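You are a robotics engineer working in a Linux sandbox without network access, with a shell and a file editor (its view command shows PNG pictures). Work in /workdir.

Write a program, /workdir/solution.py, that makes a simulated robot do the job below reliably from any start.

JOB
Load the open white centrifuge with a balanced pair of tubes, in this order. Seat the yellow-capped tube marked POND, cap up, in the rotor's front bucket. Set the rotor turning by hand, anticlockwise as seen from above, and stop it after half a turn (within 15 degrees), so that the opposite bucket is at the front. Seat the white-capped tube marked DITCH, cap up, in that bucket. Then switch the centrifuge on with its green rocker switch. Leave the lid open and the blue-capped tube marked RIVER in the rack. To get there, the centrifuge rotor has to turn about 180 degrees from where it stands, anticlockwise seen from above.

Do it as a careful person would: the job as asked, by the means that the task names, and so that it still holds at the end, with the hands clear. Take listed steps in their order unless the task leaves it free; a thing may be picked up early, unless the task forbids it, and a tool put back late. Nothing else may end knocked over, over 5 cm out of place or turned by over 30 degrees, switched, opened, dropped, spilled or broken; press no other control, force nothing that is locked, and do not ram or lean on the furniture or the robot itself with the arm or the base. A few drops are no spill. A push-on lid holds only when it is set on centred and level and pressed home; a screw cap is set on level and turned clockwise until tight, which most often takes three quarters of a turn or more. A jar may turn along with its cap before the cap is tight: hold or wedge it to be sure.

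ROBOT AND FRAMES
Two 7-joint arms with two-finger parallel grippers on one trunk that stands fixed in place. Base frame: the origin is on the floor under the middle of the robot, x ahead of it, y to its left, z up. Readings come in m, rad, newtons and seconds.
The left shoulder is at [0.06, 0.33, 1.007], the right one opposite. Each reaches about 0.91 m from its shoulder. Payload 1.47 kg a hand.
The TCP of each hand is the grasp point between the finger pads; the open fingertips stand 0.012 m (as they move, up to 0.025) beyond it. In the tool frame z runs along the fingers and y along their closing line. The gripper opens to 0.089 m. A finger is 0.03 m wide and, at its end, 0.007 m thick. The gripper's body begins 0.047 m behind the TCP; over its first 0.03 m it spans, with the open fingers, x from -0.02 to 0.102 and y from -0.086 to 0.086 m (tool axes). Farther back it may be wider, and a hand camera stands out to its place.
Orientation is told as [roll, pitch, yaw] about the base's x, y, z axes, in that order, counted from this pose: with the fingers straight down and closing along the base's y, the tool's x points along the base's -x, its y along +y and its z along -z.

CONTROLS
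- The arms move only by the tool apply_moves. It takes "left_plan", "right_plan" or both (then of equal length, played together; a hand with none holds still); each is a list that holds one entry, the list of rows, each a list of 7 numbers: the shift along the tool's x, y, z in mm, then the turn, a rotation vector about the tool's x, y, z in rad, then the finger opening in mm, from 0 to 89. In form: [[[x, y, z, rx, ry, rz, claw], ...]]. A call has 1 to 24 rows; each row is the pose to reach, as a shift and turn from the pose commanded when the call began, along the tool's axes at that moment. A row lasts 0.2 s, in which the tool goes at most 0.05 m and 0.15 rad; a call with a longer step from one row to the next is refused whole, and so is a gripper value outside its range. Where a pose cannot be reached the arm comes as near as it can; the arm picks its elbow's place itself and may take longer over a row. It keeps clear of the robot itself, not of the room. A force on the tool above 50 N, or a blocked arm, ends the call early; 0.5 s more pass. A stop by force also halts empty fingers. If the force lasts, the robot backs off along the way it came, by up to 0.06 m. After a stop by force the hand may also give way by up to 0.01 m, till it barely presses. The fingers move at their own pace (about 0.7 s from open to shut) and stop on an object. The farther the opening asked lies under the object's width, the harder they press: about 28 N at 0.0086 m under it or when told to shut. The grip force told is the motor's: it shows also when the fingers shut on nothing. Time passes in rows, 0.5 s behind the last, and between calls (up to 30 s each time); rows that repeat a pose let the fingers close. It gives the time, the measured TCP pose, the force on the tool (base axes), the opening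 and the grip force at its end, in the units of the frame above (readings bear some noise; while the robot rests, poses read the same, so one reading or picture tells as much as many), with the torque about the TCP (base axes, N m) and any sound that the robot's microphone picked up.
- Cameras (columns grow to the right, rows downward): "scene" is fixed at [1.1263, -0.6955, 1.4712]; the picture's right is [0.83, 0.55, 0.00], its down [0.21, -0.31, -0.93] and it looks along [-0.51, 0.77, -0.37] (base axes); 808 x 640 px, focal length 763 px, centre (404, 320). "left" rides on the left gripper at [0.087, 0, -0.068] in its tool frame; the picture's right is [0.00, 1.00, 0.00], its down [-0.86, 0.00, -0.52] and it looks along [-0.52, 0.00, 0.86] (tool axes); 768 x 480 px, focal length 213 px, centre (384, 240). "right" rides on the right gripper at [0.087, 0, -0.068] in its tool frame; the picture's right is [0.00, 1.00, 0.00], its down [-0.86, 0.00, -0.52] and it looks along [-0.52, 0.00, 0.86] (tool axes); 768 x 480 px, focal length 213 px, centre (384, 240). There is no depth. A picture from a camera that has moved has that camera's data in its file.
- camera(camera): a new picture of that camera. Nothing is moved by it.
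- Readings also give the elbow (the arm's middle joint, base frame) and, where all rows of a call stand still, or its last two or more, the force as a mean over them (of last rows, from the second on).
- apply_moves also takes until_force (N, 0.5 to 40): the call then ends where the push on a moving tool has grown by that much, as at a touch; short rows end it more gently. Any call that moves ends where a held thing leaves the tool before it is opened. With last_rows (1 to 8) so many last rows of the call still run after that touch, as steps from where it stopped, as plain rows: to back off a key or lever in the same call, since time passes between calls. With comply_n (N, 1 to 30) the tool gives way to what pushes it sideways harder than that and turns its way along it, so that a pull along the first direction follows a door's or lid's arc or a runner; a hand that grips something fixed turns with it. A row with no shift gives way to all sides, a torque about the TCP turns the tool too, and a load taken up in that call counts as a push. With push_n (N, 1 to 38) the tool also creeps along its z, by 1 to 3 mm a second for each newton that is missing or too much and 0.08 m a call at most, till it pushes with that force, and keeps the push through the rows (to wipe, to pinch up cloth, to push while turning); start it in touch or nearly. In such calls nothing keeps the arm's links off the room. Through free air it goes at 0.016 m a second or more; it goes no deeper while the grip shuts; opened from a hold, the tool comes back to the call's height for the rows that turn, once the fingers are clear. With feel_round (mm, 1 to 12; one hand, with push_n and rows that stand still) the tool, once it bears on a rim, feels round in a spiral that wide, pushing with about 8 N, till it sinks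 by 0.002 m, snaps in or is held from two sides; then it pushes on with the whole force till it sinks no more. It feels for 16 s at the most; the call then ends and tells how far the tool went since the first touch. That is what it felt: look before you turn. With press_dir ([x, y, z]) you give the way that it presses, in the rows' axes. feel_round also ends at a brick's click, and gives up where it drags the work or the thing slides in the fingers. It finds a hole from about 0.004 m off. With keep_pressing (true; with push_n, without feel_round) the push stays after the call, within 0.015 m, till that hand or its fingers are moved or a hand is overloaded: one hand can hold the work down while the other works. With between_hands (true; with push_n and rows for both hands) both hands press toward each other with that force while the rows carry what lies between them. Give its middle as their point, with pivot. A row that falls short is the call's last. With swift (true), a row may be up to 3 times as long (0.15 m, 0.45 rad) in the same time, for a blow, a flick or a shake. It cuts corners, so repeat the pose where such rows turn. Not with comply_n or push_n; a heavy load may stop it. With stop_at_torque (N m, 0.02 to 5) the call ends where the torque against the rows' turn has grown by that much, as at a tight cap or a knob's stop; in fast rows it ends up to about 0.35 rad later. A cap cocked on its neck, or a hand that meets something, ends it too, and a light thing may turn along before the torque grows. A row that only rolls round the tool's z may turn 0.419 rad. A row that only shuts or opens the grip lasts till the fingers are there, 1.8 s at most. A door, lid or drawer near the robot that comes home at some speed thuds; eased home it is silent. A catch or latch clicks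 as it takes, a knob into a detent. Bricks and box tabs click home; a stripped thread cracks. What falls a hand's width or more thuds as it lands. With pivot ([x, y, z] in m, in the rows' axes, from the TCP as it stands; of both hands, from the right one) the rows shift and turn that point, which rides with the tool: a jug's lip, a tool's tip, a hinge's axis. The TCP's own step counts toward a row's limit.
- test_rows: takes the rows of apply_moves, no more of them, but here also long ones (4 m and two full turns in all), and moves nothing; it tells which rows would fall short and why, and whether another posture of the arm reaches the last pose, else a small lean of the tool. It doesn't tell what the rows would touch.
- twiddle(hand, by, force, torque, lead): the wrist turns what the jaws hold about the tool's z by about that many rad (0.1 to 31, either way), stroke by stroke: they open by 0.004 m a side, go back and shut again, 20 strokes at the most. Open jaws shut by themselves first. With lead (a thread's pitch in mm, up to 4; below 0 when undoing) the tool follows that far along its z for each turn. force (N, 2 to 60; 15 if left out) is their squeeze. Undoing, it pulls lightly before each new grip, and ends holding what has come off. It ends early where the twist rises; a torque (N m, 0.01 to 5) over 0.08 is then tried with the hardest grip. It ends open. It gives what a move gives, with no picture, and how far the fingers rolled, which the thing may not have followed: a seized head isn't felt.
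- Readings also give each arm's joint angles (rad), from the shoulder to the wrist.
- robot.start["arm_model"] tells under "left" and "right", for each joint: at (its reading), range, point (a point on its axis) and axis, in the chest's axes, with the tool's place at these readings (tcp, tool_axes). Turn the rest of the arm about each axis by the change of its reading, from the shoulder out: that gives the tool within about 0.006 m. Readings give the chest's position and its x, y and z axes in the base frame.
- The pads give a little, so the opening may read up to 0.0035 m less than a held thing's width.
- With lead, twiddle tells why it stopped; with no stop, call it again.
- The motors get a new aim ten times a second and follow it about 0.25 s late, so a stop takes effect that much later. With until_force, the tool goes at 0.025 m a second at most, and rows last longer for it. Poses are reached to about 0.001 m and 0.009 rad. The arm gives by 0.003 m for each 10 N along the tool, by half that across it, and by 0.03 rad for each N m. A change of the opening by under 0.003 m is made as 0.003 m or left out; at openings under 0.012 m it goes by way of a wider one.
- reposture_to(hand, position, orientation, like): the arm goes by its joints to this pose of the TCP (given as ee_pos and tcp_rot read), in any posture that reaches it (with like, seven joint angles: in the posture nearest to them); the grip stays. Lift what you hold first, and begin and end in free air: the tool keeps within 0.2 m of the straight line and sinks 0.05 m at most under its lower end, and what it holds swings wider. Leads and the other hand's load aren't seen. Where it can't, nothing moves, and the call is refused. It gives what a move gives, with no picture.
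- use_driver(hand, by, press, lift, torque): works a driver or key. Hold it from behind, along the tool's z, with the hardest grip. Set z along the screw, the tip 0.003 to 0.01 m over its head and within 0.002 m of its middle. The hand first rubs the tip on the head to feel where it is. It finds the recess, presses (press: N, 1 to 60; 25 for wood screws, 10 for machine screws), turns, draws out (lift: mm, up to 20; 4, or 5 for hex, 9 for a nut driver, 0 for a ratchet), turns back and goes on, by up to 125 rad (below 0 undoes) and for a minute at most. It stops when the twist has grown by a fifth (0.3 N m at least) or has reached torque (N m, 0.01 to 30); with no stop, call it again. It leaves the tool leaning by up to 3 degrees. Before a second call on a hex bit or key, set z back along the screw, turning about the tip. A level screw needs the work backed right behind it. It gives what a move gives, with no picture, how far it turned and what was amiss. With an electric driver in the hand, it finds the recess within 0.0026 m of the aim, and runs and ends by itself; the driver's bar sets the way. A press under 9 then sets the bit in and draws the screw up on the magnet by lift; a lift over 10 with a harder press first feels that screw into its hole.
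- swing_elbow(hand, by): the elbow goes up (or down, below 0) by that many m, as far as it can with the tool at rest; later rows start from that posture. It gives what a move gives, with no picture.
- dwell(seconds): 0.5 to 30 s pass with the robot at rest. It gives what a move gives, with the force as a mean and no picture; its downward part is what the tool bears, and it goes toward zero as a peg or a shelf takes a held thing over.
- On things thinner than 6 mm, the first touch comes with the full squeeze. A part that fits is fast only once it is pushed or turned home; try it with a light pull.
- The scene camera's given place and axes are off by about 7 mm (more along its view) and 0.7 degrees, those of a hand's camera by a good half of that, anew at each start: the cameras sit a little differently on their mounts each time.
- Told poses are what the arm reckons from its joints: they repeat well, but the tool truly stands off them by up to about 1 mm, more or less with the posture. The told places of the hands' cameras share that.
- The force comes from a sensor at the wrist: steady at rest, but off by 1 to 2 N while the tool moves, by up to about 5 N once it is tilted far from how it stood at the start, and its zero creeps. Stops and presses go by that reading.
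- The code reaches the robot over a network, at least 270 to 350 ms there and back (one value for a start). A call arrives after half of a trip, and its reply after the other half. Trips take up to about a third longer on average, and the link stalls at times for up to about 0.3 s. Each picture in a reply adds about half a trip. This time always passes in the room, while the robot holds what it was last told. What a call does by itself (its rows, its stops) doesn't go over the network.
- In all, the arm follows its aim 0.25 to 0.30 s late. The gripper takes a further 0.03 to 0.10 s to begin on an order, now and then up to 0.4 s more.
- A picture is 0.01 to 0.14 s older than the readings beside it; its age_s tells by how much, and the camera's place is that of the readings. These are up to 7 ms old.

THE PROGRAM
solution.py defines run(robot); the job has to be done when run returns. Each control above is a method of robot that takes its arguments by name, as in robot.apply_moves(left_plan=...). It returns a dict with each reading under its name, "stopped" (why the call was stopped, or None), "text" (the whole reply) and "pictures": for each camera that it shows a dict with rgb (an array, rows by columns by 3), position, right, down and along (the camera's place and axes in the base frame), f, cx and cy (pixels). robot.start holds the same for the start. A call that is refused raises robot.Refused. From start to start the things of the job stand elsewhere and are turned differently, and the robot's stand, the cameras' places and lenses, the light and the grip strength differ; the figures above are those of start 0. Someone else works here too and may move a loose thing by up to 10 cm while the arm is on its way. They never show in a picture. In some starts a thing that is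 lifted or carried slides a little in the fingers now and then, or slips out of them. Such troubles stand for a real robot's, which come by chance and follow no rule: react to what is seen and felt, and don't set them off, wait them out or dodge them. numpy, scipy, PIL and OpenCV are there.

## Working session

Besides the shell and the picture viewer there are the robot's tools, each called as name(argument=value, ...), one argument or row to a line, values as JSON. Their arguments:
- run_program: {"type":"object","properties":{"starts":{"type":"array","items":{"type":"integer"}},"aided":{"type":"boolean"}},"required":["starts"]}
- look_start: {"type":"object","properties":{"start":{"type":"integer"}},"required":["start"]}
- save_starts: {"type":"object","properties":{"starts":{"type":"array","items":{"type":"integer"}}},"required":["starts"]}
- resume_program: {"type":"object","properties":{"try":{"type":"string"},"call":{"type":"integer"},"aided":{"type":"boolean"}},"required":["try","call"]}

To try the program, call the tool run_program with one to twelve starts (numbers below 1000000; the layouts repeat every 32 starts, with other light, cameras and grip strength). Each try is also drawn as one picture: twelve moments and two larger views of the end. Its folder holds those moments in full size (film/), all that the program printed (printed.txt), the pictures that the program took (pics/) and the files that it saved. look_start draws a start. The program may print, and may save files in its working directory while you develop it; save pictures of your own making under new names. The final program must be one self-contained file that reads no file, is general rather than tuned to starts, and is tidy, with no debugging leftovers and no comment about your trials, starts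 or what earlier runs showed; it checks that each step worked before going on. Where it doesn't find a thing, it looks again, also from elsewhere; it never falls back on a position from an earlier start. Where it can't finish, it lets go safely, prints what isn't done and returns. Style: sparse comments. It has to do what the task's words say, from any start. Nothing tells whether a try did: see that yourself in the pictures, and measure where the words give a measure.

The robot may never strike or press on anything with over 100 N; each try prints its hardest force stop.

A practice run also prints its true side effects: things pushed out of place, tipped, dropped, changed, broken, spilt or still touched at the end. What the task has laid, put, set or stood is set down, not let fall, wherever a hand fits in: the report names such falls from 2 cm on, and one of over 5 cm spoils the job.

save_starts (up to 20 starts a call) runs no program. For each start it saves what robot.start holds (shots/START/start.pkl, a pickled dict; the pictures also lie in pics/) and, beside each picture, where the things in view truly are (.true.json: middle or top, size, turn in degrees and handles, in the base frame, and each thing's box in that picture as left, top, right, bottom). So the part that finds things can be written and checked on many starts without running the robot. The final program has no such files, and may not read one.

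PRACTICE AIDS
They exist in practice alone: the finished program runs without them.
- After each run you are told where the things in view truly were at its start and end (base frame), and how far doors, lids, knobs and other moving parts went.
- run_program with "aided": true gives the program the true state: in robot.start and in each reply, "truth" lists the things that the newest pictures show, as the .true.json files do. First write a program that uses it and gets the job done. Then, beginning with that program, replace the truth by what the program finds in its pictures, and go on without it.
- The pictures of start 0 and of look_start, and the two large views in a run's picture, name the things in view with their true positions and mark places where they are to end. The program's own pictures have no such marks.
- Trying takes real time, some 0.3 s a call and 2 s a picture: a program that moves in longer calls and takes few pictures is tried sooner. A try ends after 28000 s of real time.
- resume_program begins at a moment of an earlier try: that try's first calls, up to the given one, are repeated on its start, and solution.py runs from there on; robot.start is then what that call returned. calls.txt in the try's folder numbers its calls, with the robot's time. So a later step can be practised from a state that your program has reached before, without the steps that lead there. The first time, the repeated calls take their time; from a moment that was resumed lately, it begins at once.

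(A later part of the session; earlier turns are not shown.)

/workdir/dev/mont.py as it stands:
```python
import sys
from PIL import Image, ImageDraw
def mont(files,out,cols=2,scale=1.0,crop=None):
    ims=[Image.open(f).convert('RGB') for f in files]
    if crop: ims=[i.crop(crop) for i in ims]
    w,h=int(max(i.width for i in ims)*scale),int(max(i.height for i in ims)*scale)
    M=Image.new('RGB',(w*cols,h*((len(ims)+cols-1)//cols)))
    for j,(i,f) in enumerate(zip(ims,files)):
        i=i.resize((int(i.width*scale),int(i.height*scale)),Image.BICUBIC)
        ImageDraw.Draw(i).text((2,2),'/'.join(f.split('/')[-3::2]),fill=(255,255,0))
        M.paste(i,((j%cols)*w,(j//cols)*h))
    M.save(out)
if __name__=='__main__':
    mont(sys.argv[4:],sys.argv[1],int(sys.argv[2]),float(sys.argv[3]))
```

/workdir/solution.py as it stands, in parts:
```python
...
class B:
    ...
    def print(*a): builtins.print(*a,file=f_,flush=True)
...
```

```bash
cd /workdir; tail -22 runs/010_start0/log.txt | cut -c1-260; ls runs/010_start0 runs/005_start0/pics runs/006_start0/pics runs/009_start0/pics; cat runs/010_start0/printed.txt | tail -20
```

```text
go 82.9 left None [0.7043, -0.2511, 1.1231] F [-2.2, 0.3, 0.0] w 0.0199 27.8 {}
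   T [('e tube', [0.64, -0.138, 0.973], 0), (' rotor', [0.89, 0.22, 1.041], 0.0), ('e tube', [0.713, -0.256, 1.073], 0), ('switch', [0.626, 0.055, 0.975], -7.0), ('e rack', [0.64, -0.159, 0.935], 0), ('e tube', [0.64, -0.096, 0.973], 0)]
REL 1 82.9 [-43.   1.  28.] 0 0.0199 27.8 None
go 85.2 left None [0.704, -0.2518, 1.1748] F [-2.1, 0.0, -0.3] w 0.0199 27.5 {'left hand out of reach, approached as far as the arm can': 'row 3 (row 3: the arm is stretched; short by 0.024 m and 0.0 rad)'}
   T [('e tube', [0.64, -0.138, 0.973], 0), (' rotor', [0.89, 0.22, 1.041], 0.0), ('e tube', [0.713, -0.256, 1.125], 0), ('switch', [0.626, 0.055, 0.975], -7.0), ('e tube', [0.64, -0.096, 0.973], 0), ('e rack', [0.64, -0.159, 0.935], 0)]
REL 1 85.2 [-43.   0.  28.] 0 0.0199 27.5 None
go 87.0 left None [0.703, -0.2528, 1.1748] F [-2.2, -0.1, 0.0] w 0.0199 27.3 {'left hand out of reach, approached as far as the arm can': 'row 1 (row 1: the arm is stretched; short by 0.022 m and 0.0 rad)'}
   T [('e tube', [0.64, -0.138, 0.973], 0), (' rotor', [0.89, 0.22, 1.041], 0.0), ('e tube', [0.712, -0.257, 1.125], 0), ('switch', [0.626, 0.055, 0.975], -7.0), ('e tube', [0.64, -0.096, 0.973], 0), ('e rack', [0.64, -0.159, 0.935], 0)]
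REL 1 87.0 [-43.   0.  28.] 0 0.0199 27.3 None
go 89.5 left None [0.7041, -0.2514, 1.1227] F [-2.0, 0.0, -0.5] w 0.0199 27.9 {}
   T [('e tube', [0.64, -0.138, 0.973], 0), (' rotor', [0.89, 0.22, 1.041], 0.0), ('e tube', [0.712, -0.257, 1.073], 1), ('switch', [0.626, 0.055, 0.975], -7.0), ('e rack', [0.64, -0.159, 0.935], 0), ('e tube', [0.64, -0.096, 0.973], 0)]
REL 1 89.5 [-42.   2.  28.] 1 0.0199 27.9 None
go 92.2 left None [0.7021, -0.2499, 1.1827] F [-2.3, 0.1, -0.2] w 0.0199 27.5 {'left hand out of reach, approached as far as the arm can': 'row 4 (row 4: the arm is stretched; short by 0.021 m and 0.0 rad)'}
   T [('e tube', [0.64, -0.138, 0.973], 0), (' rotor', [0.89, 0.22, 1.041], 0.0), ('e tube', [0.711, -0.255, 1.133], 1), ('switch', [0.626, 0.055, 0.975], -7.0), ('e tube', [0.64, -0.096, 0.973], 0), ('e rack', [0.64, -0.159, 0.935], 0)]
REL 1 92.2 [-42.   1.  28.] 1 0.0199 27.5 None
go 94.0 left None [0.7023, -0.2497, 1.1828] F [-2.1, 0.2, -0.2] w 0.0199 28.1 {'left hand out of reach, approached as far as the arm can': 'row 1 (row 1: the arm is stretched; short by 0.023 m and 0.0 rad)'}
   T [('e tube', [0.64, -0.138, 0.973], 0), (' rotor', [0.89, 0.22, 1.041], 0.0), ('e tube', [0.711, -0.255, 1.133], 1), ('switch', [0.626, 0.055, 0.975], -7.0), ('e tube', [0.64, -0.096, 0.973], 0), ('e rack', [0.64, -0.159, 0.935], 0)]
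REL 1 94.0 [-42.   1.  28.] 1 0.0199 28.1 None
go 96.8 left None [0.6315, -0.2184, 1.1022] F [-2.2, 0.1, -0.3] w 0.0196 28.1 {}
go 99.6 left stopped in row 9 (left hand): the force on the tool changed by as much as was asked; the commanded pose now lies on the row's line, as far along as the tool got [0.6317, -0.2185, 1.0687] F [-2.3, 0.1, 0.5] w 0.0196 27.6 {'stopped in row 9 (left ha
grip 101.1 left None [0.6317, -0.2185, 1.0686] F [-2.1, 0.3, 0.0] w 0.0344 0.0 {}
go 103.2 left None [0.6047, -0.2049, 1.1221] F [-1.9, 0.2, -0.1] w 0.0344 0.1 {}
runs/005_start0/pics:
000_left.json
000_left.png
000_right.json
000_right.png
000_scene.json
000_scene.png
005_left.json
005_left.png
008_left.json
008_left.png
010_left.json
010_left.png
013_left.json
013_left.png
015_left.json
015_left.png
018_left.json
018_left.png
020_left.json
020_left.png
023_left.json
023_left.png
025_left.json
025_left.png
028_right.json
028_right.png
030_right.json
030_right.png

runs/006_start0/pics:
000_left.json
000_left.png
000_right.json
000_right.png
000_scene.json
000_scene.png
005_left.json
005_left.png
008_left.json
008_left.png
010_left.json
010_left.png
012_left.json
012_left.png
014_right.json
014_right.png
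015_scene.json
015_scene.png
018_left.json
018_left.png
019_scene.json
019_scene.png
021_left.json
021_left.png
023_scene.json
023_scene.png
025_left.json
025_left.png
027_left.json
027_left.png
028_scene.json
028_scene.png
031_left.json
031_left.png
032_scene.json
032_scene.png
036_left.json
036_left.png
038_left.json
038_left.png
041_left.json
041_left.png
043_left.json
043_left.png
046_left.json
046_left.png
048_left.json
048_left.png
052_left.json
052_left.png
053_left.json
053_left.png
054_left.json
054_left.png
056_left.json
056_left.png
058_left.json
058_left.png
061_left.json
061_left.png
064_left.json
064_left.png
066_left.json
066_left.png
068_left.json
068_left.png
071_left.json
071_left.png
073_left.json
073_left.png
075_left.json
075_left.png

runs/009_start0/pics:
000_left.json
000_left.png
000_right.json
000_right.png
000_scene.json
000_scene.png
005_left.json
005_left.png
008_left.json
008_left.png
010_left.json
010_left.png
013_left.json
013_left.png
016_left.json
016_left.png
018_left.json
018_left.png
021_left.json
021_left.png
024_left.json
024_left.png
025_scene.json
025_scene.png
036_left.json
036_left.png
038_left.json
038_left.png
041_left.json
041_left.png
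043_left.json
043_left.png
046_left.json
046_left.png
048_left.json
048_left.png
050_left.json
050_left.png
053_left.json
053_left.png
054_scene.json
054_scene.png

runs/010_start0:
calls.txt
film
film.png
log.txt
pics
printed.txt
solution.py
```

View /workdir/start0/pics/000_scene.png

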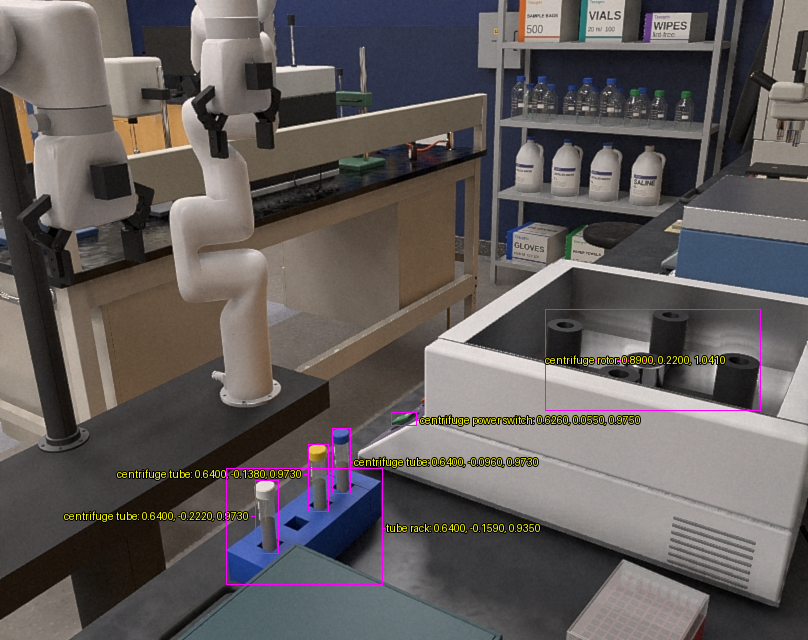

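```bash
cd /workdir; python dev/mont.py /tmp/m1.png 2 1.0 runs/005_start0/pics/005_left.png runs/005_start0/pics/008_left.png runs/005_start0/pics/010_left.png runs/005_start0/pics/013_left.png runs/005_start0/pics/015_left.png runs/005_start0/pics/018_left.png; python - <<'E'
import pickle,numpy as np
L=pickle.load(open('/workdir/runs/005_start0/log.pkl','rb'))
for t,r in L:
    print(t,[ (k,np.round(v['position'],3),np.round(v['along'],2)) for k,v in r.get('pictures',{}).items()])
E
```

```text
roll []
roll []
go []
cam [('left', array([0.511, 0.221, 1.41 ]), array([ 0.25, -0.  , -0.97]))]
go []
cam [('left', array([0.724, 0.221, 1.38 ]), array([ 0.32,  0.01, -0.95]))]
go []
cam [('left', array([0.774, 0.221, 1.357]), array([ 0.56, -0.  , -0.83]))]
go []
cam [('left', array([0.783, 0.22 , 1.309]), array([ 0.32, -0.  , -0.95]))]
go []
cam [('left', array([0.763, 0.318, 1.31 ]), array([ 0.32, -0.05, -0.95]))]
go []
cam [('left', array([0.744, 0.12 , 1.31 ]), array([ 0.32,  0.  , -0.95]))]
go []
cam [('left', array([0.564, 0.061, 1.309]), array([ 0.24, -0.  , -0.97]))]
go []
cam [('left', array([0.563, 0.059, 1.138]), array([ 0.23, -0.  , -0.97]))]
go []
cam [('left', array([0.46 , 0.3  , 1.359]), array([ 0.24,  0.  , -0.97]))]
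go []
cam [('right', array([ 0.563, -0.198,  1.26 ]), array([ 0.24,  0.04, -0.97]))]
go []
cam [('right', array([ 0.614, -0.199,  1.179]), array([ 0.23,  0.05, -0.97]))]
```

View /tmp/m1.png

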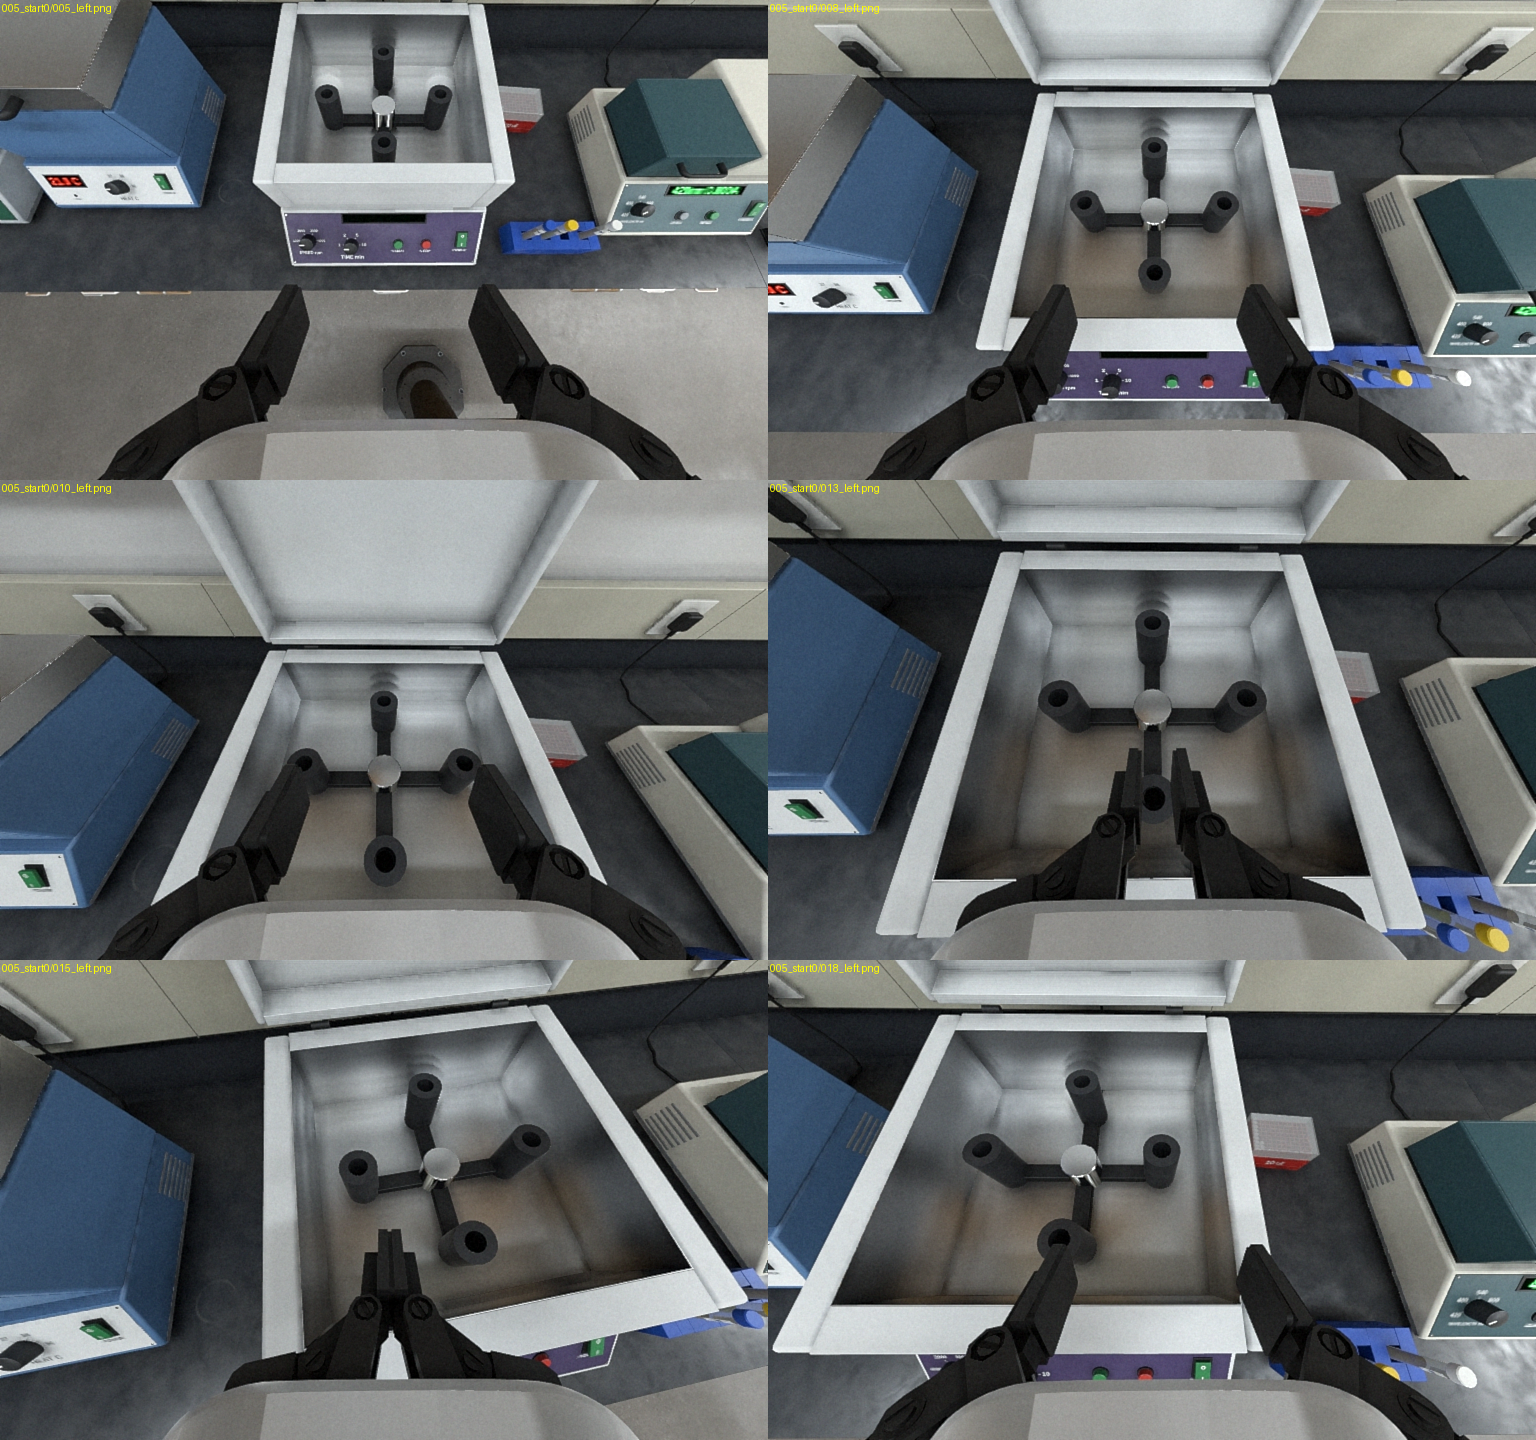

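```bash
cd /workdir; python - <<'E'
import pickle,numpy as np,cv2
L=pickle.load(open('/workdir/runs/009_start0/log.pkl','rb'))
ims=[]
for t,r,c in L:
    p=c['pictures']['left']; im=p['rgb'][240:400,330:450]
    im=cv2.resize(im,None,fx=2,fy=2,interpolation=cv2.INTER_CUBIC); cv2.putText(im,t,(2,14),0,.5,(255,255,0))
    ims.append(im)
print(len(ims))
while len(ims)%6: ims.append(ims[0]*0)
M=np.vstack([np.hstack(ims[i:i+6]) for i in range(0,len(ims),6)])
cv2.imwrite('/tmp/m1.png',M[...,::-1])
import json,glob
for s in range(22):
    T={}
    for f in glob.glob(f'shots/{s}/pics/*.true.json'):
        j=json.load(open(f))
        j=j if isinstance(j,list) else j.get('things',j)
        for t in j:
            if t['name'] in('centrifuge rotor','tube rack'): T[t['name']]=t
    r=T.get('centrifuge rotor');k=T.get('tube rack')
    print(s,r and r['centre'][:2],k and k['centre'][:2],k and k.get('turn',k.get('yaw')), r and k and np.round(np.array(k['centre'][:2])-r['centre'][:2],3))
print(k)
E
```

```text
16
0 [0.89, 0.22] [0.64, -0.159] -90.0 [-0.25  -0.379]
1 [0.84, 0.22] None None None
2 [0.89, 0.22] [0.598, -0.13] -90.0 [-0.292 -0.35 ]
3 [0.84, 0.27] [0.59, -0.122] -90.0 [-0.25  -0.392]
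4 [0.84, 0.27] None None None
5 [0.785, -0.403] [0.308, -0.421] -135.0 [-0.477 -0.018]
6 [0.84, 0.17] [0.628, -0.18] -90.0 [-0.212 -0.35 ]
7 [0.474, 0.714] [0.499, 0.244] -45.0 [ 0.025 -0.47 ]
8 [0.84, 0.22] None None None
9 [0.89, 0.22] None None None
10 [0.84, 0.27] [0.508, -0.08] -90.0 [-0.332 -0.35 ]
11 [0.84, 0.27] [0.655, -0.08] -90.0 [-0.185 -0.35 ]
12 [0.89, 0.22] [0.59, -0.13] -90.0 [-0.3  -0.35]
13 [0.84, 0.17] [0.64, -0.18] -90.0 [-0.2  -0.35]
14 [0.84, 0.27] None None None
15 [0.89, 0.17] None None None
16 [0.84, 0.17] None None None
17 [0.89, 0.22] None None None
18 [0.84, 0.17] [0.59, -0.142] -90.0 [-0.25  -0.312]
19 [0.89, 0.27] [0.686, -0.08] -90.0 [-0.204 -0.35 ]
20 [0.84, 0.22] None None None
21 [0.89, 0.22] None None None
None
```

View /tmp/m1.png

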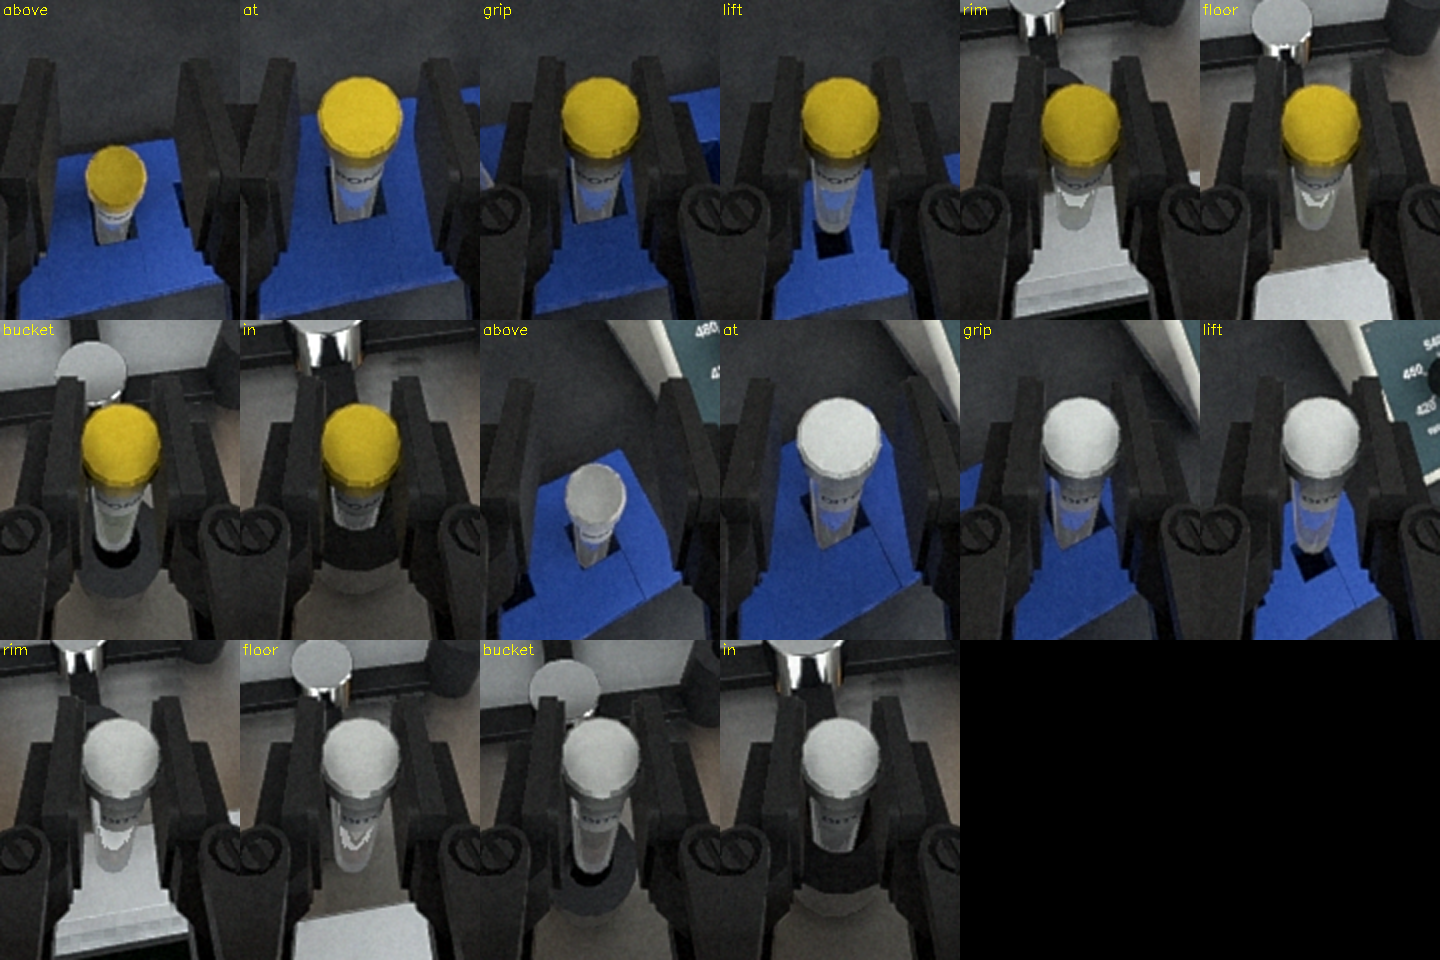

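```bash
cd /workdir
python - <<'E'
import pickle,numpy as np,cv2
from scipy.spatial.transform import Rotation as Ro
np.set_printoptions(precision=4,suppress=True)
R0=np.diag([-1.,1,-1])
for s in range(0,22,3):
    st=pickle.load(open(f'shots/{s}/start.pkl','rb'))
    for h in('left','right'):
        p=st['pictures'][h]; R=Ro.from_euler('xyz',st[h+'_tcp_rot']).as_matrix()@R0
        print(s,h,R.T@(np.array(p['position'])-st[h+'_ee_pos']),R.T@p['along'],R.T@p['right'],p['f'],p['cx'],p['cy'],p['rgb'].shape,st[h+'_grip_width'])
print(p.keys())
ims=[cv2.imread(f'runs/005_start0/pics/{n}_left.png') for n in('005','008','010','018')]
m=np.max(ims,0)[270:420,200:570]
m=(255*(m/255.)**.5).astype(np.uint8)
cv2.imwrite('/tmp/m1.png',cv2.resize(m,None,fx=4,fy=4,interpolation=cv2.INTER_CUBIC))
E
```

```text
0 left [ 0.0872 -0.0001 -0.0674] [-0.5162  0.0018  0.8566] [ 0.0022  1.     -0.0007] 213.2 384.0 240.0 (480, 768, 3) 0.0887
0 right [ 0.0865 -0.0006 -0.0682] [-0.5157  0.001   0.8568] [ 0.0013  1.     -0.0003] 213.2 384.0 240.0 (480, 768, 3) 0.0887
3 left [ 0.086   0.0003 -0.0672] [-0.5171  0.0005  0.8559] [-0.0014  1.     -0.0015] 213.2 384.0 240.0 (480, 768, 3) 0.0887
3 right [ 0.087   0.0002 -0.0682] [-0.5177 -0.0007  0.8556] [-0.0011  1.      0.0002] 213.2 384.0 240.0 (480, 768, 3) 0.0887
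6 left [ 0.0872 -0.0005 -0.0672] [-0.5173  0.0015  0.8558] [ 0.0018  1.     -0.0006] 213.2 384.0 240.0 (480, 768, 3) 0.0888
6 right [ 0.0861 -0.0005 -0.0682] [-0.5176 -0.0002  0.8556] [0.0008 1.     0.0007] 213.2 384.0 240.0 (480, 768, 3) 0.0888
9 left [ 0.086  -0.0005 -0.0671] [-0.5181  0.0001  0.8554] [0.0008 1.     0.0005] 213.2 384.0 240.0 (480, 768, 3) 0.0888
9 right [ 0.0862  0.0002 -0.0682] [-0.5189  0.0005  0.8549] [ 0.0003  1.     -0.0005] 213.2 384.0 240.0 (480, 768, 3) 0.0888
12 left [ 0.0859 -0.0002 -0.0674] [-0.518   0.0001  0.8554] [ 0.      1.     -0.0002] 213.2 384.0 240.0 (480, 768, 3) 0.0888
12 right [ 0.0865  0.0005 -0.0681] [-0.5176 -0.0012  0.8557] [-0.0013  1.      0.0007] 213.2 384.0 240.0 (480, 768, 3) 0.0888
15 left [ 0.086   0.0001 -0.0673] [-0.5179  0.0003  0.8554] [0.0016 1.     0.0006] 213.2 384.0 240.0 (480, 768, 3) 0.0888
15 right [ 0.0867  0.0005 -0.0686] [-0.5177 -0.0007  0.8556] [0.0013 1.     0.0015] 213.2 384.0 240.0 (480, 768, 3) 0.0888
18 left [ 0.0873  0.0004 -0.0671] [-0.5159  0.0009  0.8566] [ 0.0013  1.     -0.0003] 213.2 384.0 240.0 (480, 768, 3) 0.0889
18 right [ 0.0868 -0.0006 -0.0686] [-0.515   0.0001  0.8572] [ 0.0001  1.     -0.0001] 213.2 384.0 240.0 (480, 768, 3) 0.0889
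21 left [ 0.0865 -0.0007 -0.0672] [-0.518  -0.0009  0.8553] [0.0002 1.     0.0011] 213.2 384.0 240.0 (480, 768, 3) 0.0889
21 right [ 0.0862  0.0001 -0.068 ] [-0.5183 -0.0001  0.8552] [0.0007 1.     0.0005] 213.2 384.0 240.0 (480, 768, 3) 0.0889
dict_keys(['position', 'right', 'down', 'along', 'f', 'cx', 'cy', 'age_s', 'rgb'])
```

View /tmp/m1.png

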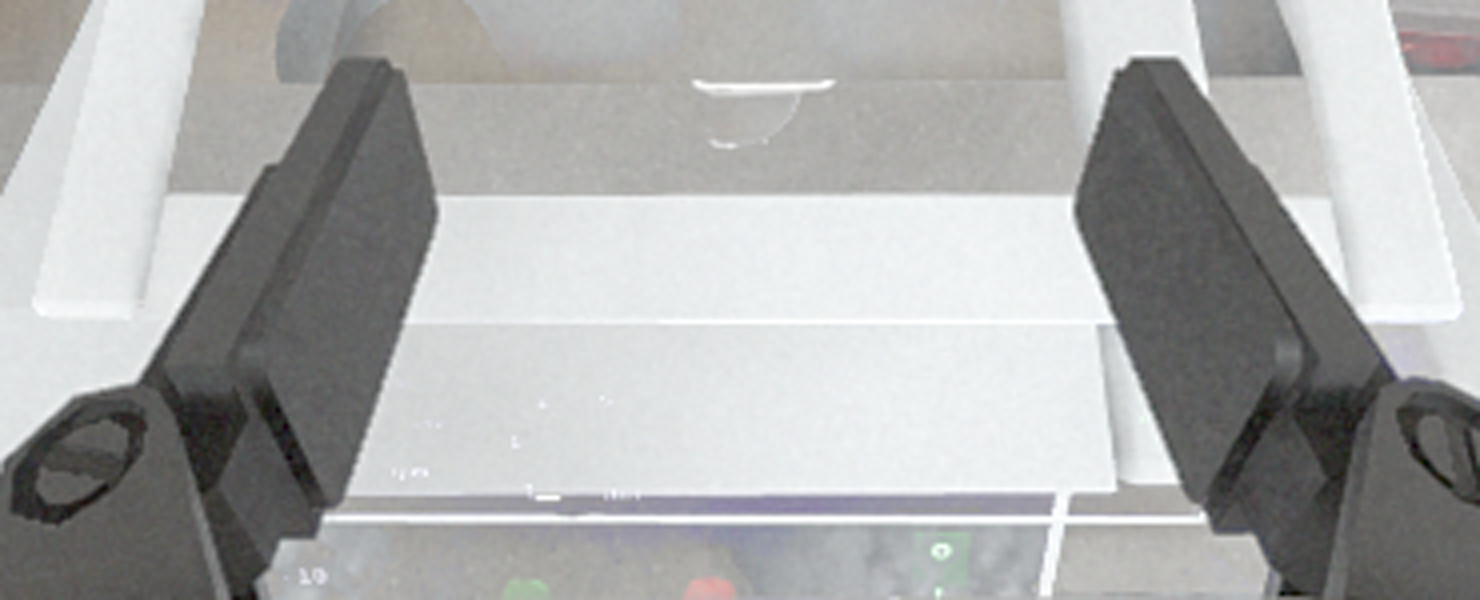

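```bash
mkdir -p /workdir/dev/src; cd /workdir/dev/src; cat > a_base.py <<'E'
"""Load the centrifuge with two opposite tubes and switch it on."""
import itertools

import cv2
import numpy as np
from scipy import ndimage
from scipy.optimize import least_squares
from scipy.spatial.transform import Rotation

UP = np.array([0.0, 0.0, 1.0])
DEG = np.pi / 180
HANDS = ("left", "right")

# Hand camera in tool axes: its place, and the picture's right, down and along.
MOUNT = np.array([0.0865, 0.0, -0.0678])
MOUNT_AXES = np.array([[0, 1, 0], [-0.8556, 0, -0.5176], [-0.5176, 0, 0.8556]]).T

# Centrifuge axes: origin on the bench under the rotor's axis, x toward the lid.
ROTOR_RADIUS = 0.110
BUCKET_TOP = 0.175
BUCKET_FLOOR = 0.110
HOLE_RADIUS = 0.0115
RIM_TOP = 0.200
CASE_HALF = 0.210
START_BUTTON = np.array([-0.274, -0.030, 0.061])
STOP_BUTTON = np.array([-0.274, -0.090, 0.061])
ROCKER = np.array([-0.266, -0.165, 0.067])
ROCKER_ON = np.array([-0.275, -0.165, 0.061])
PANEL_INWARD = np.array([0.62, 0.0, -0.78])

RACK_HALF = np.array([0.095, 0.032])
RACK_TOP = 0.050
RACK_FLOOR = 0.004
RACK_SLOTS = (-0.063, -0.021, 0.021, 0.063)
TUBE_LENGTH = 0.118
TUBE_RADIUS = 0.008
CAP_RADIUS = 0.010
CAP_HEIGHT = 0.013


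def unit(v):
    return v / np.linalg.norm(v, axis=-1, keepdims=True)


def wrap(angle, period=2 * np.pi):
    return (angle + period / 2) % period - period / 2


def level(heading):
    return np.stack([np.cos(heading), np.sin(heading), np.zeros_like(heading, float)], -1)


def bearing(v):
    return np.arctan2(v[1], v[0])


def turned(rotation_vector):
    return Rotation.from_rotvec(rotation_vector).as_matrix()


def tool_axes(heading, tilt):
    """Fingers leaning by tilt from straight down toward heading, camera on top."""
    z = np.sin(tilt) * level(heading) - np.cos(tilt) * UP
    x = np.cos(tilt) * level(heading) + np.sin(tilt) * UP
    return np.column_stack([x, np.cross(z, x), z])


class Frame:
    """A place and a heading."""

    def __init__(self, origin, heading):
        self.origin, self.heading = np.array(origin, float), heading
        self.axes = turned(heading * UP)

    def to_base(self, local):
        return self.origin + np.asarray(local) @ self.axes.T

    def to_local(self, point):
        return (np.asarray(point) - self.origin) @ self.axes
E
cat > b_view.py <<'E'
def sample(image, pixels):
    return ndimage.map_coordinates(image, [pixels[..., 1], pixels[..., 0]], order=1, mode="nearest")


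def balanced(rgb):
    """The picture scaled so that its light grey things come out at (1, 1, 1)."""
    rgb = rgb.astype(np.float32) + 4
    pixels = rgb[::4, ::4].reshape(-1, 3)
    grey = pixels[pixels.min(1) > 0.7 * pixels.max(1)]
    if len(grey) < 200:
        grey = pixels
    light = grey[grey.sum(1) >= np.percentile(grey.sum(1), 80)]
    return rgb / np.median(light, axis=0)


class View:
    """A picture with its camera; error is the mount's shift and turn in camera axes."""

    def __init__(self, picture, error=np.zeros(6), in_tool=False):
        self.picture = picture
        told = np.column_stack([picture["right"], picture["down"], picture["along"]])
        place, told = (MOUNT, MOUNT_AXES) if in_tool else (np.array(picture["position"]), told)
        self.place = place + told @ error[:3]
        self.axes = told @ turned(error[3:])
        self.focal = picture["f"]
        self.centre = np.array([picture["cx"], picture["cy"]]) - 0.5
        self.size = np.array(picture["rgb"].shape[1::-1])
        self._maps = {}

    def project(self, points):
        local = (np.asarray(points) - self.place) @ self.axes
        return self.centre + self.focal * local[..., :2] / np.maximum(local[..., 2:], 1e-3)

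    def ray(self, pixels):
        flat = (np.asarray(pixels, float) - self.centre) / self.focal
        return unit(np.concatenate([flat, np.ones_like(flat[..., :1])], -1) @ self.axes.T)

    def on_plane(self, pixels, point, normal=UP):
        rays = self.ray(pixels)
        return self.place + rays * (((point - self.place) @ normal) / (rays @ normal))[..., None]

    def inside(self, pixels, margin=3):
        return np.all((pixels > margin) & (pixels < self.size - 1 - margin), axis=-1)

    def map(self, name):
        """Log brightness, or how much each pixel has of a colour (above 0: it has it)."""
        if not self._maps:
            r, g, b = np.log(cv2.GaussianBlur(balanced(self.picture["rgb"]), (0, 0), 0.6)).transpose(2, 0, 1)
            light = np.log((np.exp(r) + np.exp(g) + np.exp(b)) / 3)
            top = np.maximum(np.maximum(r, g), b)
            lit = top + 2.0
            self._maps = {
                "light": light,
                "purple": np.minimum.reduce([r - g - 0.08, b - r - 0.15, b - g - 0.35, lit]),
                "red": np.minimum.reduce([r - g - 0.45, r - b - 0.25, lit]),
                "green": np.minimum.reduce([g - r - 0.20, g - b - 0.10, lit]),
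                "blue": np.minimum.reduce([b - g - 0.55, g - r - 0.15, lit]),
                "yellow": np.minimum.reduce([g - b - 0.55, 0.45 - (r - g), r - g + 0.1, top + 1.2]),
                "white": np.minimum(0.3 - top + np.minimum(np.minimum(r, g), b), light + 0.8),
            }
        return self._maps[name]

    def at(self, name, points):
        return sample(self.map(name), self.project(points))

    def share(self, name, points):
        return np.mean((self.at(name, points) > 0) & self.inside(self.project(points)), axis=-1)


def blobs(mask, least):
    """Pixel lists of the connected patches, largest first."""
    count, labels, stats, _ = cv2.connectedComponentsWithStats(mask.astype(np.uint8))
    found = sorted((i for i in range(1, count) if stats[i, 4] >= least), key=lambda i: -stats[i, 4])
    return [np.argwhere(labels == i)[:, ::-1] for i in found[:12]]


def fit_outline(image, outline, start, spread, reaches=(4, 2.5, 2)):
    """Lay outline(x) = (pixels, normals) on edges that rise along the normals.

    Returns x and, for each outline point, the rise found there (0 if it lies off the outline).
    """
    start, spread = np.array(start, float), np.array(spread, float)
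    x = start
    for reach in reaches:
        pixels, normals = outline(x)
        steps = np.arange(-reach, reach + 0.01, 0.25)
        line = pixels[:, None] + steps[:, None] * normals[:, None]
        rise = sample(image, line + normals[:, None]) - sample(image, line - normals[:, None])
        peak = np.maximum(rise.max(1), 1e-6)
        near = np.abs(steps - steps[rise.argmax(1), None]) < 1.3
        weight = np.maximum(rise - 0.5 * peak[:, None], 0) * near + 1e-12
        edges = pixels + normals * (weight @ steps / weight.sum(1))[:, None]
        trust = np.clip(peak / np.percentile(peak, 60), 0, 1)

        def misses(x):
            return np.sum((outline(x)[0] - edges) * normals, axis=1)

        x = least_squares(lambda x: np.r_[trust * misses(x), 0.6 * (x - start) / spread], x,
                          x_scale=spread, loss="soft_l1", f_scale=0.5, max_nfev=12).x
    return x, peak * (np.abs(misses(x)) < 1.0)


def finger_edges(width):
    """Points on the open fingers' outline in tool axes, and points just outside of it."""
    inner, share = width / 2, np.linspace(0, 1, 10)[:, None]
    edges = [((-PAD_X, inner, -0.020), (-PAD_X, inner, 0.008), (-1, 0, 0)),
             ((-0.011, inner, PAD_Z), (0.011, inner, PAD_Z), (0, 0, 1)),
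             ((BACK_X, inner + BACK_Y, -0.006), (BACK_X, inner + BACK_Y, 0.009), (0, 1, 0)),
             ((BACK_X, inner + 0.003, TIP_Z), (BACK_X, inner + 0.006, TIP_Z), (0, 0, 1))]
    points, tangents, outward = [], [], []
    for (a, b, out), side in itertools.product(edges, ([1, 1, 1], [1, -1, 1])):
        a, b = np.multiply(a, side), np.multiply(b, side)
        points.append(a + share * (b - a))
        tangents.append(np.tile(unit(b - a), (len(share), 1)))
        outward.append(np.tile(np.multiply(out, side), (len(share), 1)))
    return np.vstack(points), np.vstack(tangents), np.vstack(outward)


def drawn(view, points, tangents, outward):
    """Pixels of edge points with their picture normals, which point outward."""
    pixels = view.project(points)
    normals = unit(view.project(points + 1e-4 * tangents) - pixels)[..., ::-1] * [1, -1]
    side = np.sum(normals * (view.project(points + 1e-4 * outward) - pixels), axis=-1, keepdims=True)
    return pixels, normals * np.where(side < 0, -1, 1)


def mount_error(pictures, width):
    """How the hand camera sits on its mount, from the outline of the wide open fingers."""
    brightest = np.max([p["rgb"].mean(2) for p in pictures], axis=0)
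    image = np.log(cv2.GaussianBlur(brightest, (0, 0), 0.6) + 25)
    edges = finger_edges(width)

    def outline(error):
        return drawn(View(pictures[0], error, in_tool=True), *edges)

    across = np.arange(-24, 25)
    shifts = np.stack(np.meshgrid(across, across), -1).reshape(-1, 1, 2)
    best = (-np.inf, None)
    for depth in np.arange(-0.012, 0.0121, 0.001):
        pixels, normals = outline(np.array([0, 0, depth, 0, 0, 0]))
        pixels, normals = pixels[::2] + shifts, normals[::2]
        inner = sample(image, pixels - 1.5 * normals)
        score = np.minimum(sample(image, pixels + 1.5 * normals) - inner, 0.5).mean(1) - 0.3 * inner.mean(1)
        if score.max() > best[0]:
            best = (score.max(), np.r_[-shifts[score.argmax(), 0] * (0.105 - depth) / pictures[0]["f"], depth])
    error, rise = fit_outline(image, outline, np.r_[best[1], 0, 0, 0], [0.01] * 3 + [0.002] * 3)
    return error if np.mean(rise > 0.1) > 0.6 else None
PAD_X, PAD_Z, BACK_X, BACK_Y, TIP_Z = 0.014, 0.011, 0.015, 0.0075, 0.012
E
cat > ../build.sh <<'E'
#!/bin/bash
# joins the parts; with "dev" appends the logging hooks
cd /workdir/dev/src
python - "$@" <<'P'
import glob,sys
parts=[open(f).read().rstrip('\n') for f in sorted(glob.glob('[a-y]_*.py'))]
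txt='\n\n\n'.join(parts)+'\n'
open('../sol.py','w').write(txt)
if len(sys.argv)>1:
    if sys.argv[1]!='final': txt+='\n\n'+open(sys.argv[1]).read()
    open('/workdir/solution.py','w').write(txt)
P
E
chmod +x ../build.sh; ../build.sh; cd /workdir/dev; cat > t_mount.py <<'E'
import pickle,numpy as np,cv2,time,sol
from sol import *
np.set_printoptions(precision=2,suppress=True,linewidth=150)
E=[];ims=[];res=[]
for s in range(22):
    st=pickle.load(open(f'../shots/{s}/start.pkl','rb'))
    for h in HANDS:
        p=st['pictures'][h]; t=time.time(); e=mount_error([p],st[h+'_grip_width']); t=time.time()-t
        if e is None: print(s,h,'none'); continue
        E.append(e*1000)
        v=View(p,e,True); px,n=drawn(v,*finger_edges(st[h+'_grip_width']))
        image=np.log(cv2.GaussianBlur(p['rgb'].mean(2),(0,0),.6)+25)
        steps=np.arange(-3,3.01,.1); line=px[:,None]+steps[:,None]*n[:,None]
        rise=sample(image,line+n[:,None])-sample(image,line-n[:,None])
        res.append(np.median(steps[rise.argmax(1)].reshape(8,10),1))
        im=cv2.resize((255*(p['rgb'][260:390,230:540]/255.)**.6).astype(np.uint8),None,fx=2,fy=2)
        for q in px: cv2.circle(im,tuple(np.int32((q-[230,260]+.5)*2)),1,(255,0,0),-1)
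        ims.append(im)
E=np.array(E);print(t,E.mean(0),E.std(0),np.abs(E).max(0));print(np.median(res,0),np.std(res,0))
cv2.imwrite('/tmp/m1.png',np.vstack([np.hstack(ims[i:i+2]) for i in range(0,8,2)])[...,::-1])
E
python t_mount.py
```

```text
13 right none
0.17621803283691406 [ 0.53 -0.91  1.43  0.04  0.16  0.45] [2.84 2.62 4.86 0.2  0.54 3.94] [ 6.9   8.29 12.63  0.67  1.48 10.61]
[-0.25  0.    0.4   0.35  0.25  0.4  -0.3  -0.4 ] [0.27 0.21 0.29 0.38 0.42 0.28 0.38 0.56]
```

View /tmp/m1.png

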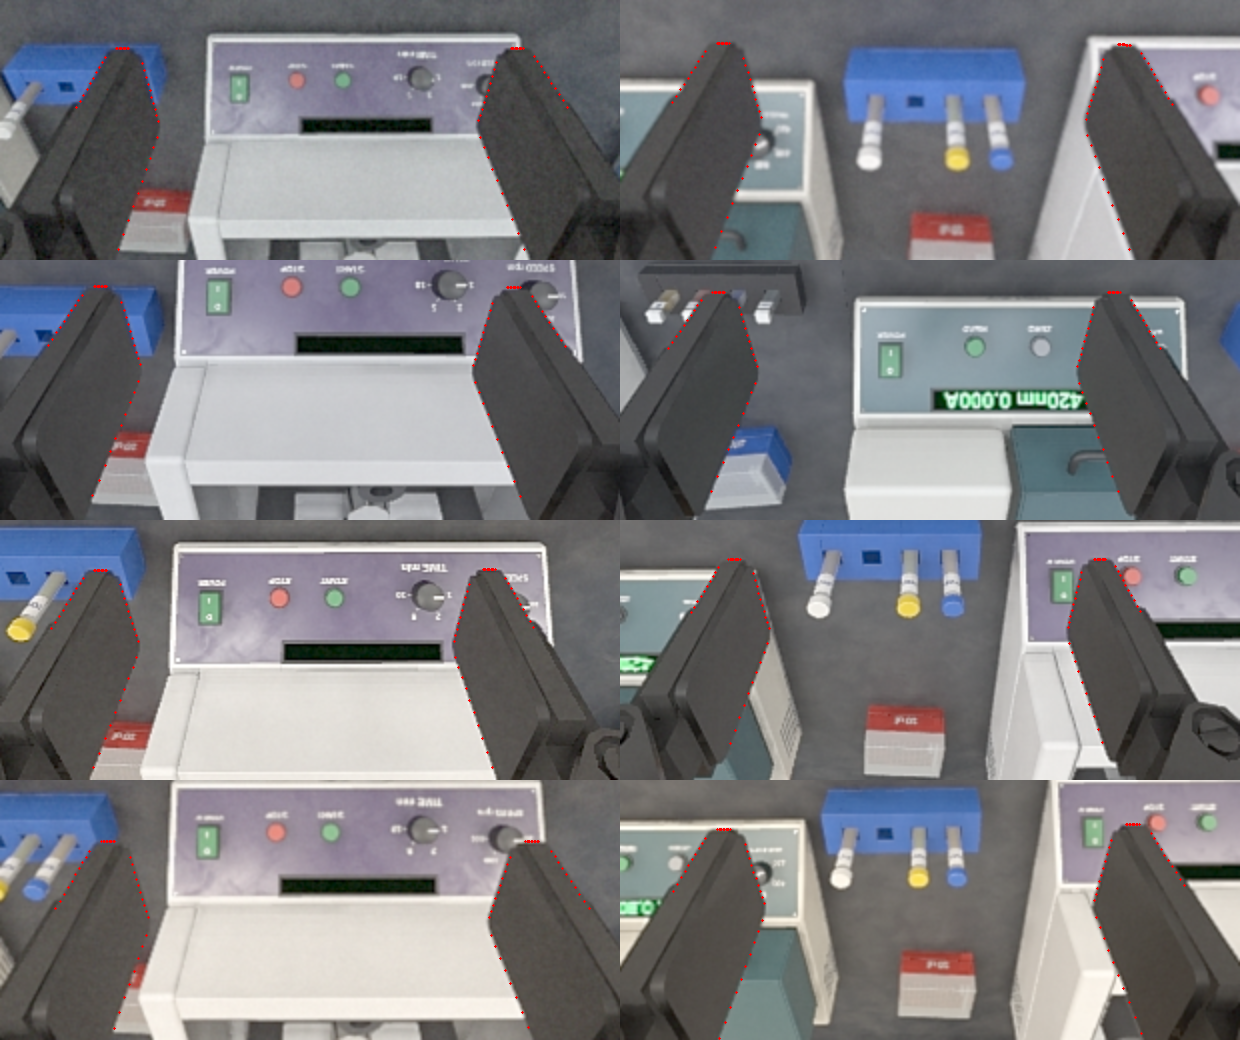

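```bash
cd /workdir/dev; cat > data.py <<'E'
import pickle,numpy as np,json,glob,cv2,os
def pic(path):
    j=json.load(open(path[:-4]+'.json')); j['rgb']=cv2.imread(path)[...,::-1].copy(); return j
def truth(s):
    T={}
    for f in glob.glob(f'/workdir/shots/{s}/pics/*.true.json'):
        j=json.load(open(f)); j=j if isinstance(j,list) else j.get('things',j)
        for t in j: T.setdefault(t['name'],{})[tuple(t.get('centre',t.get('top',[0]))) ]=t
    return {k:list(v.values()) for k,v in T.items()}
def start(s): return pickle.load(open(f'/workdir/shots/{s}/start.pkl','rb'))
E
cat ../runs/005_start0/pics/005_left.json; echo; cat > t_col.py <<'E'
from data import *; from sol import *
np.set_printoptions(precision=2,suppress=True,linewidth=150)
out={}
for s in range(22):
    st=start(s);T=truth(s); c=T['centrifuge rotor'][0]['centre']; hd={5:-45,7:45}.get(s,0)*DEG
    F=Frame([c[0],c[1],.91],hd)
    for h in HANDS:
        p=st['pictures'][h]; e=mount_error([p],st[h+'_grip_width'])
        if e is None: continue
        v=View(p,e); L=np.log(cv2.GaussianBlur(balanced(p['rgb']),(0,0),.6))
        pts={'start':F.to_base(START_BUTTON),'stop':F.to_base(STOP_BUTTON),'rocker':F.to_base(ROCKER),'panel':F.to_base([-.262,-.127,.055]),'panel2':F.to_base([-.262,.01,.055]),'front':F.to_base([-.21,0,.16])}
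        if 'tube rack' in T:
            k=np.array(T['tube rack'][0]['centre']); ax=level(np.array(hd))
            pts['racktop']=k+.025*UP-.022*ax; pts['rackside']=k-.032*ax
            for n,o in(('blue',.063),('yellow',.021),('white',-.063)): pts[n]=k+.097*UP+o*level(np.array(hd+np.pi/2))
        for n,P in pts.items():
            q=v.project(P)
            if v.inside(q) and (q[1]<270 or (abs(q[0]-384)<65 and q[1]<390)):
                r,g,b=[sample(L[...,i],q[None])[0] for i in range(3)]
                out.setdefault(n,[]).append((g,r-g,b-g))
for n,a in out.items():
    a=np.array(a); print(n,len(a),*[np.percentile(a[:,i],[0,10,50,90,100]) for i in range(3)])
E
python t_col.py
```

```text
{"position": [0.5111, 0.2206, 1.4097], "right": [-0.002, -1.0, -0.0002], "down": [-0.9695, 0.0019, -0.2453], "along": [0.2453, -0.0003, -0.9695], "f": 213.2, "cx": 384.0, "cy": 240.0, "age_s": 0.024}
start 24 [-0.27 -0.23 -0.16 -0.04 -0.02] [-0.59 -0.58 -0.54 -0.49 -0.45] [-0.4  -0.37 -0.34 -0.28 -0.26]
stop 24 [-0.86 -0.78 -0.68 -0.55 -0.53] [0.65 0.69 0.74 0.82 0.87] [-0.08 -0.07 -0.05 -0.02  0.04]
rocker 23 [-0.36 -0.27 -0.2  -0.12 -0.1 ] [-0.67 -0.58 -0.5  -0.43 -0.37] [-0.39 -0.36 -0.31 -0.26 -0.2 ]
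panel 23 [-0.8  -0.77 -0.53 -0.37 -0.24] [0.02 0.02 0.06 0.08 0.09] [0.14 0.19 0.24 0.26 0.31]
panel2 23 [-0.87 -0.85 -0.75 -0.65 -0.17] [0.01 0.07 0.08 0.09 0.1 ] [0.11 0.28 0.3  0.33 0.34]
front 22 [-0.03  0.    0.06  0.14  0.19] [-0.03 -0.03 -0.01 -0.01  0.  ] [0.   0.   0.01 0.03 0.06]
racktop 14 [-0.92 -0.87 -0.72 -0.67 -0.67] [-0.58 -0.57 -0.53 -0.52 -0.51] [0.68 0.69 0.72 0.74 0.75]
rackside 14 [-1.07 -1.07 -1.01 -0.9  -0.88] [-0.79 -0.77 -0.71 -0.57 -0.52] [0.72 0.74 0.78 0.8  0.81]
blue 13 [-0.94 -0.75 -0.65 -0.61 -0.58] [-0.56 -0.54 -0.49 -0.46 -0.42] [0.65 0.65 0.7  0.71 0.72]
yellow 12 [-0.14 -0.04  0.06  0.13  0.13] [0.01 0.07 0.13 0.16 0.17] [-1.41 -1.35 -1.29 -0.95 -0.92]
white 11 [0.   0.07 0.24 0.29 0.33] [-0.08 -0.04 -0.02  0.01  0.01] [-0.03 -0.02  0.01  0.03  0.04]
```

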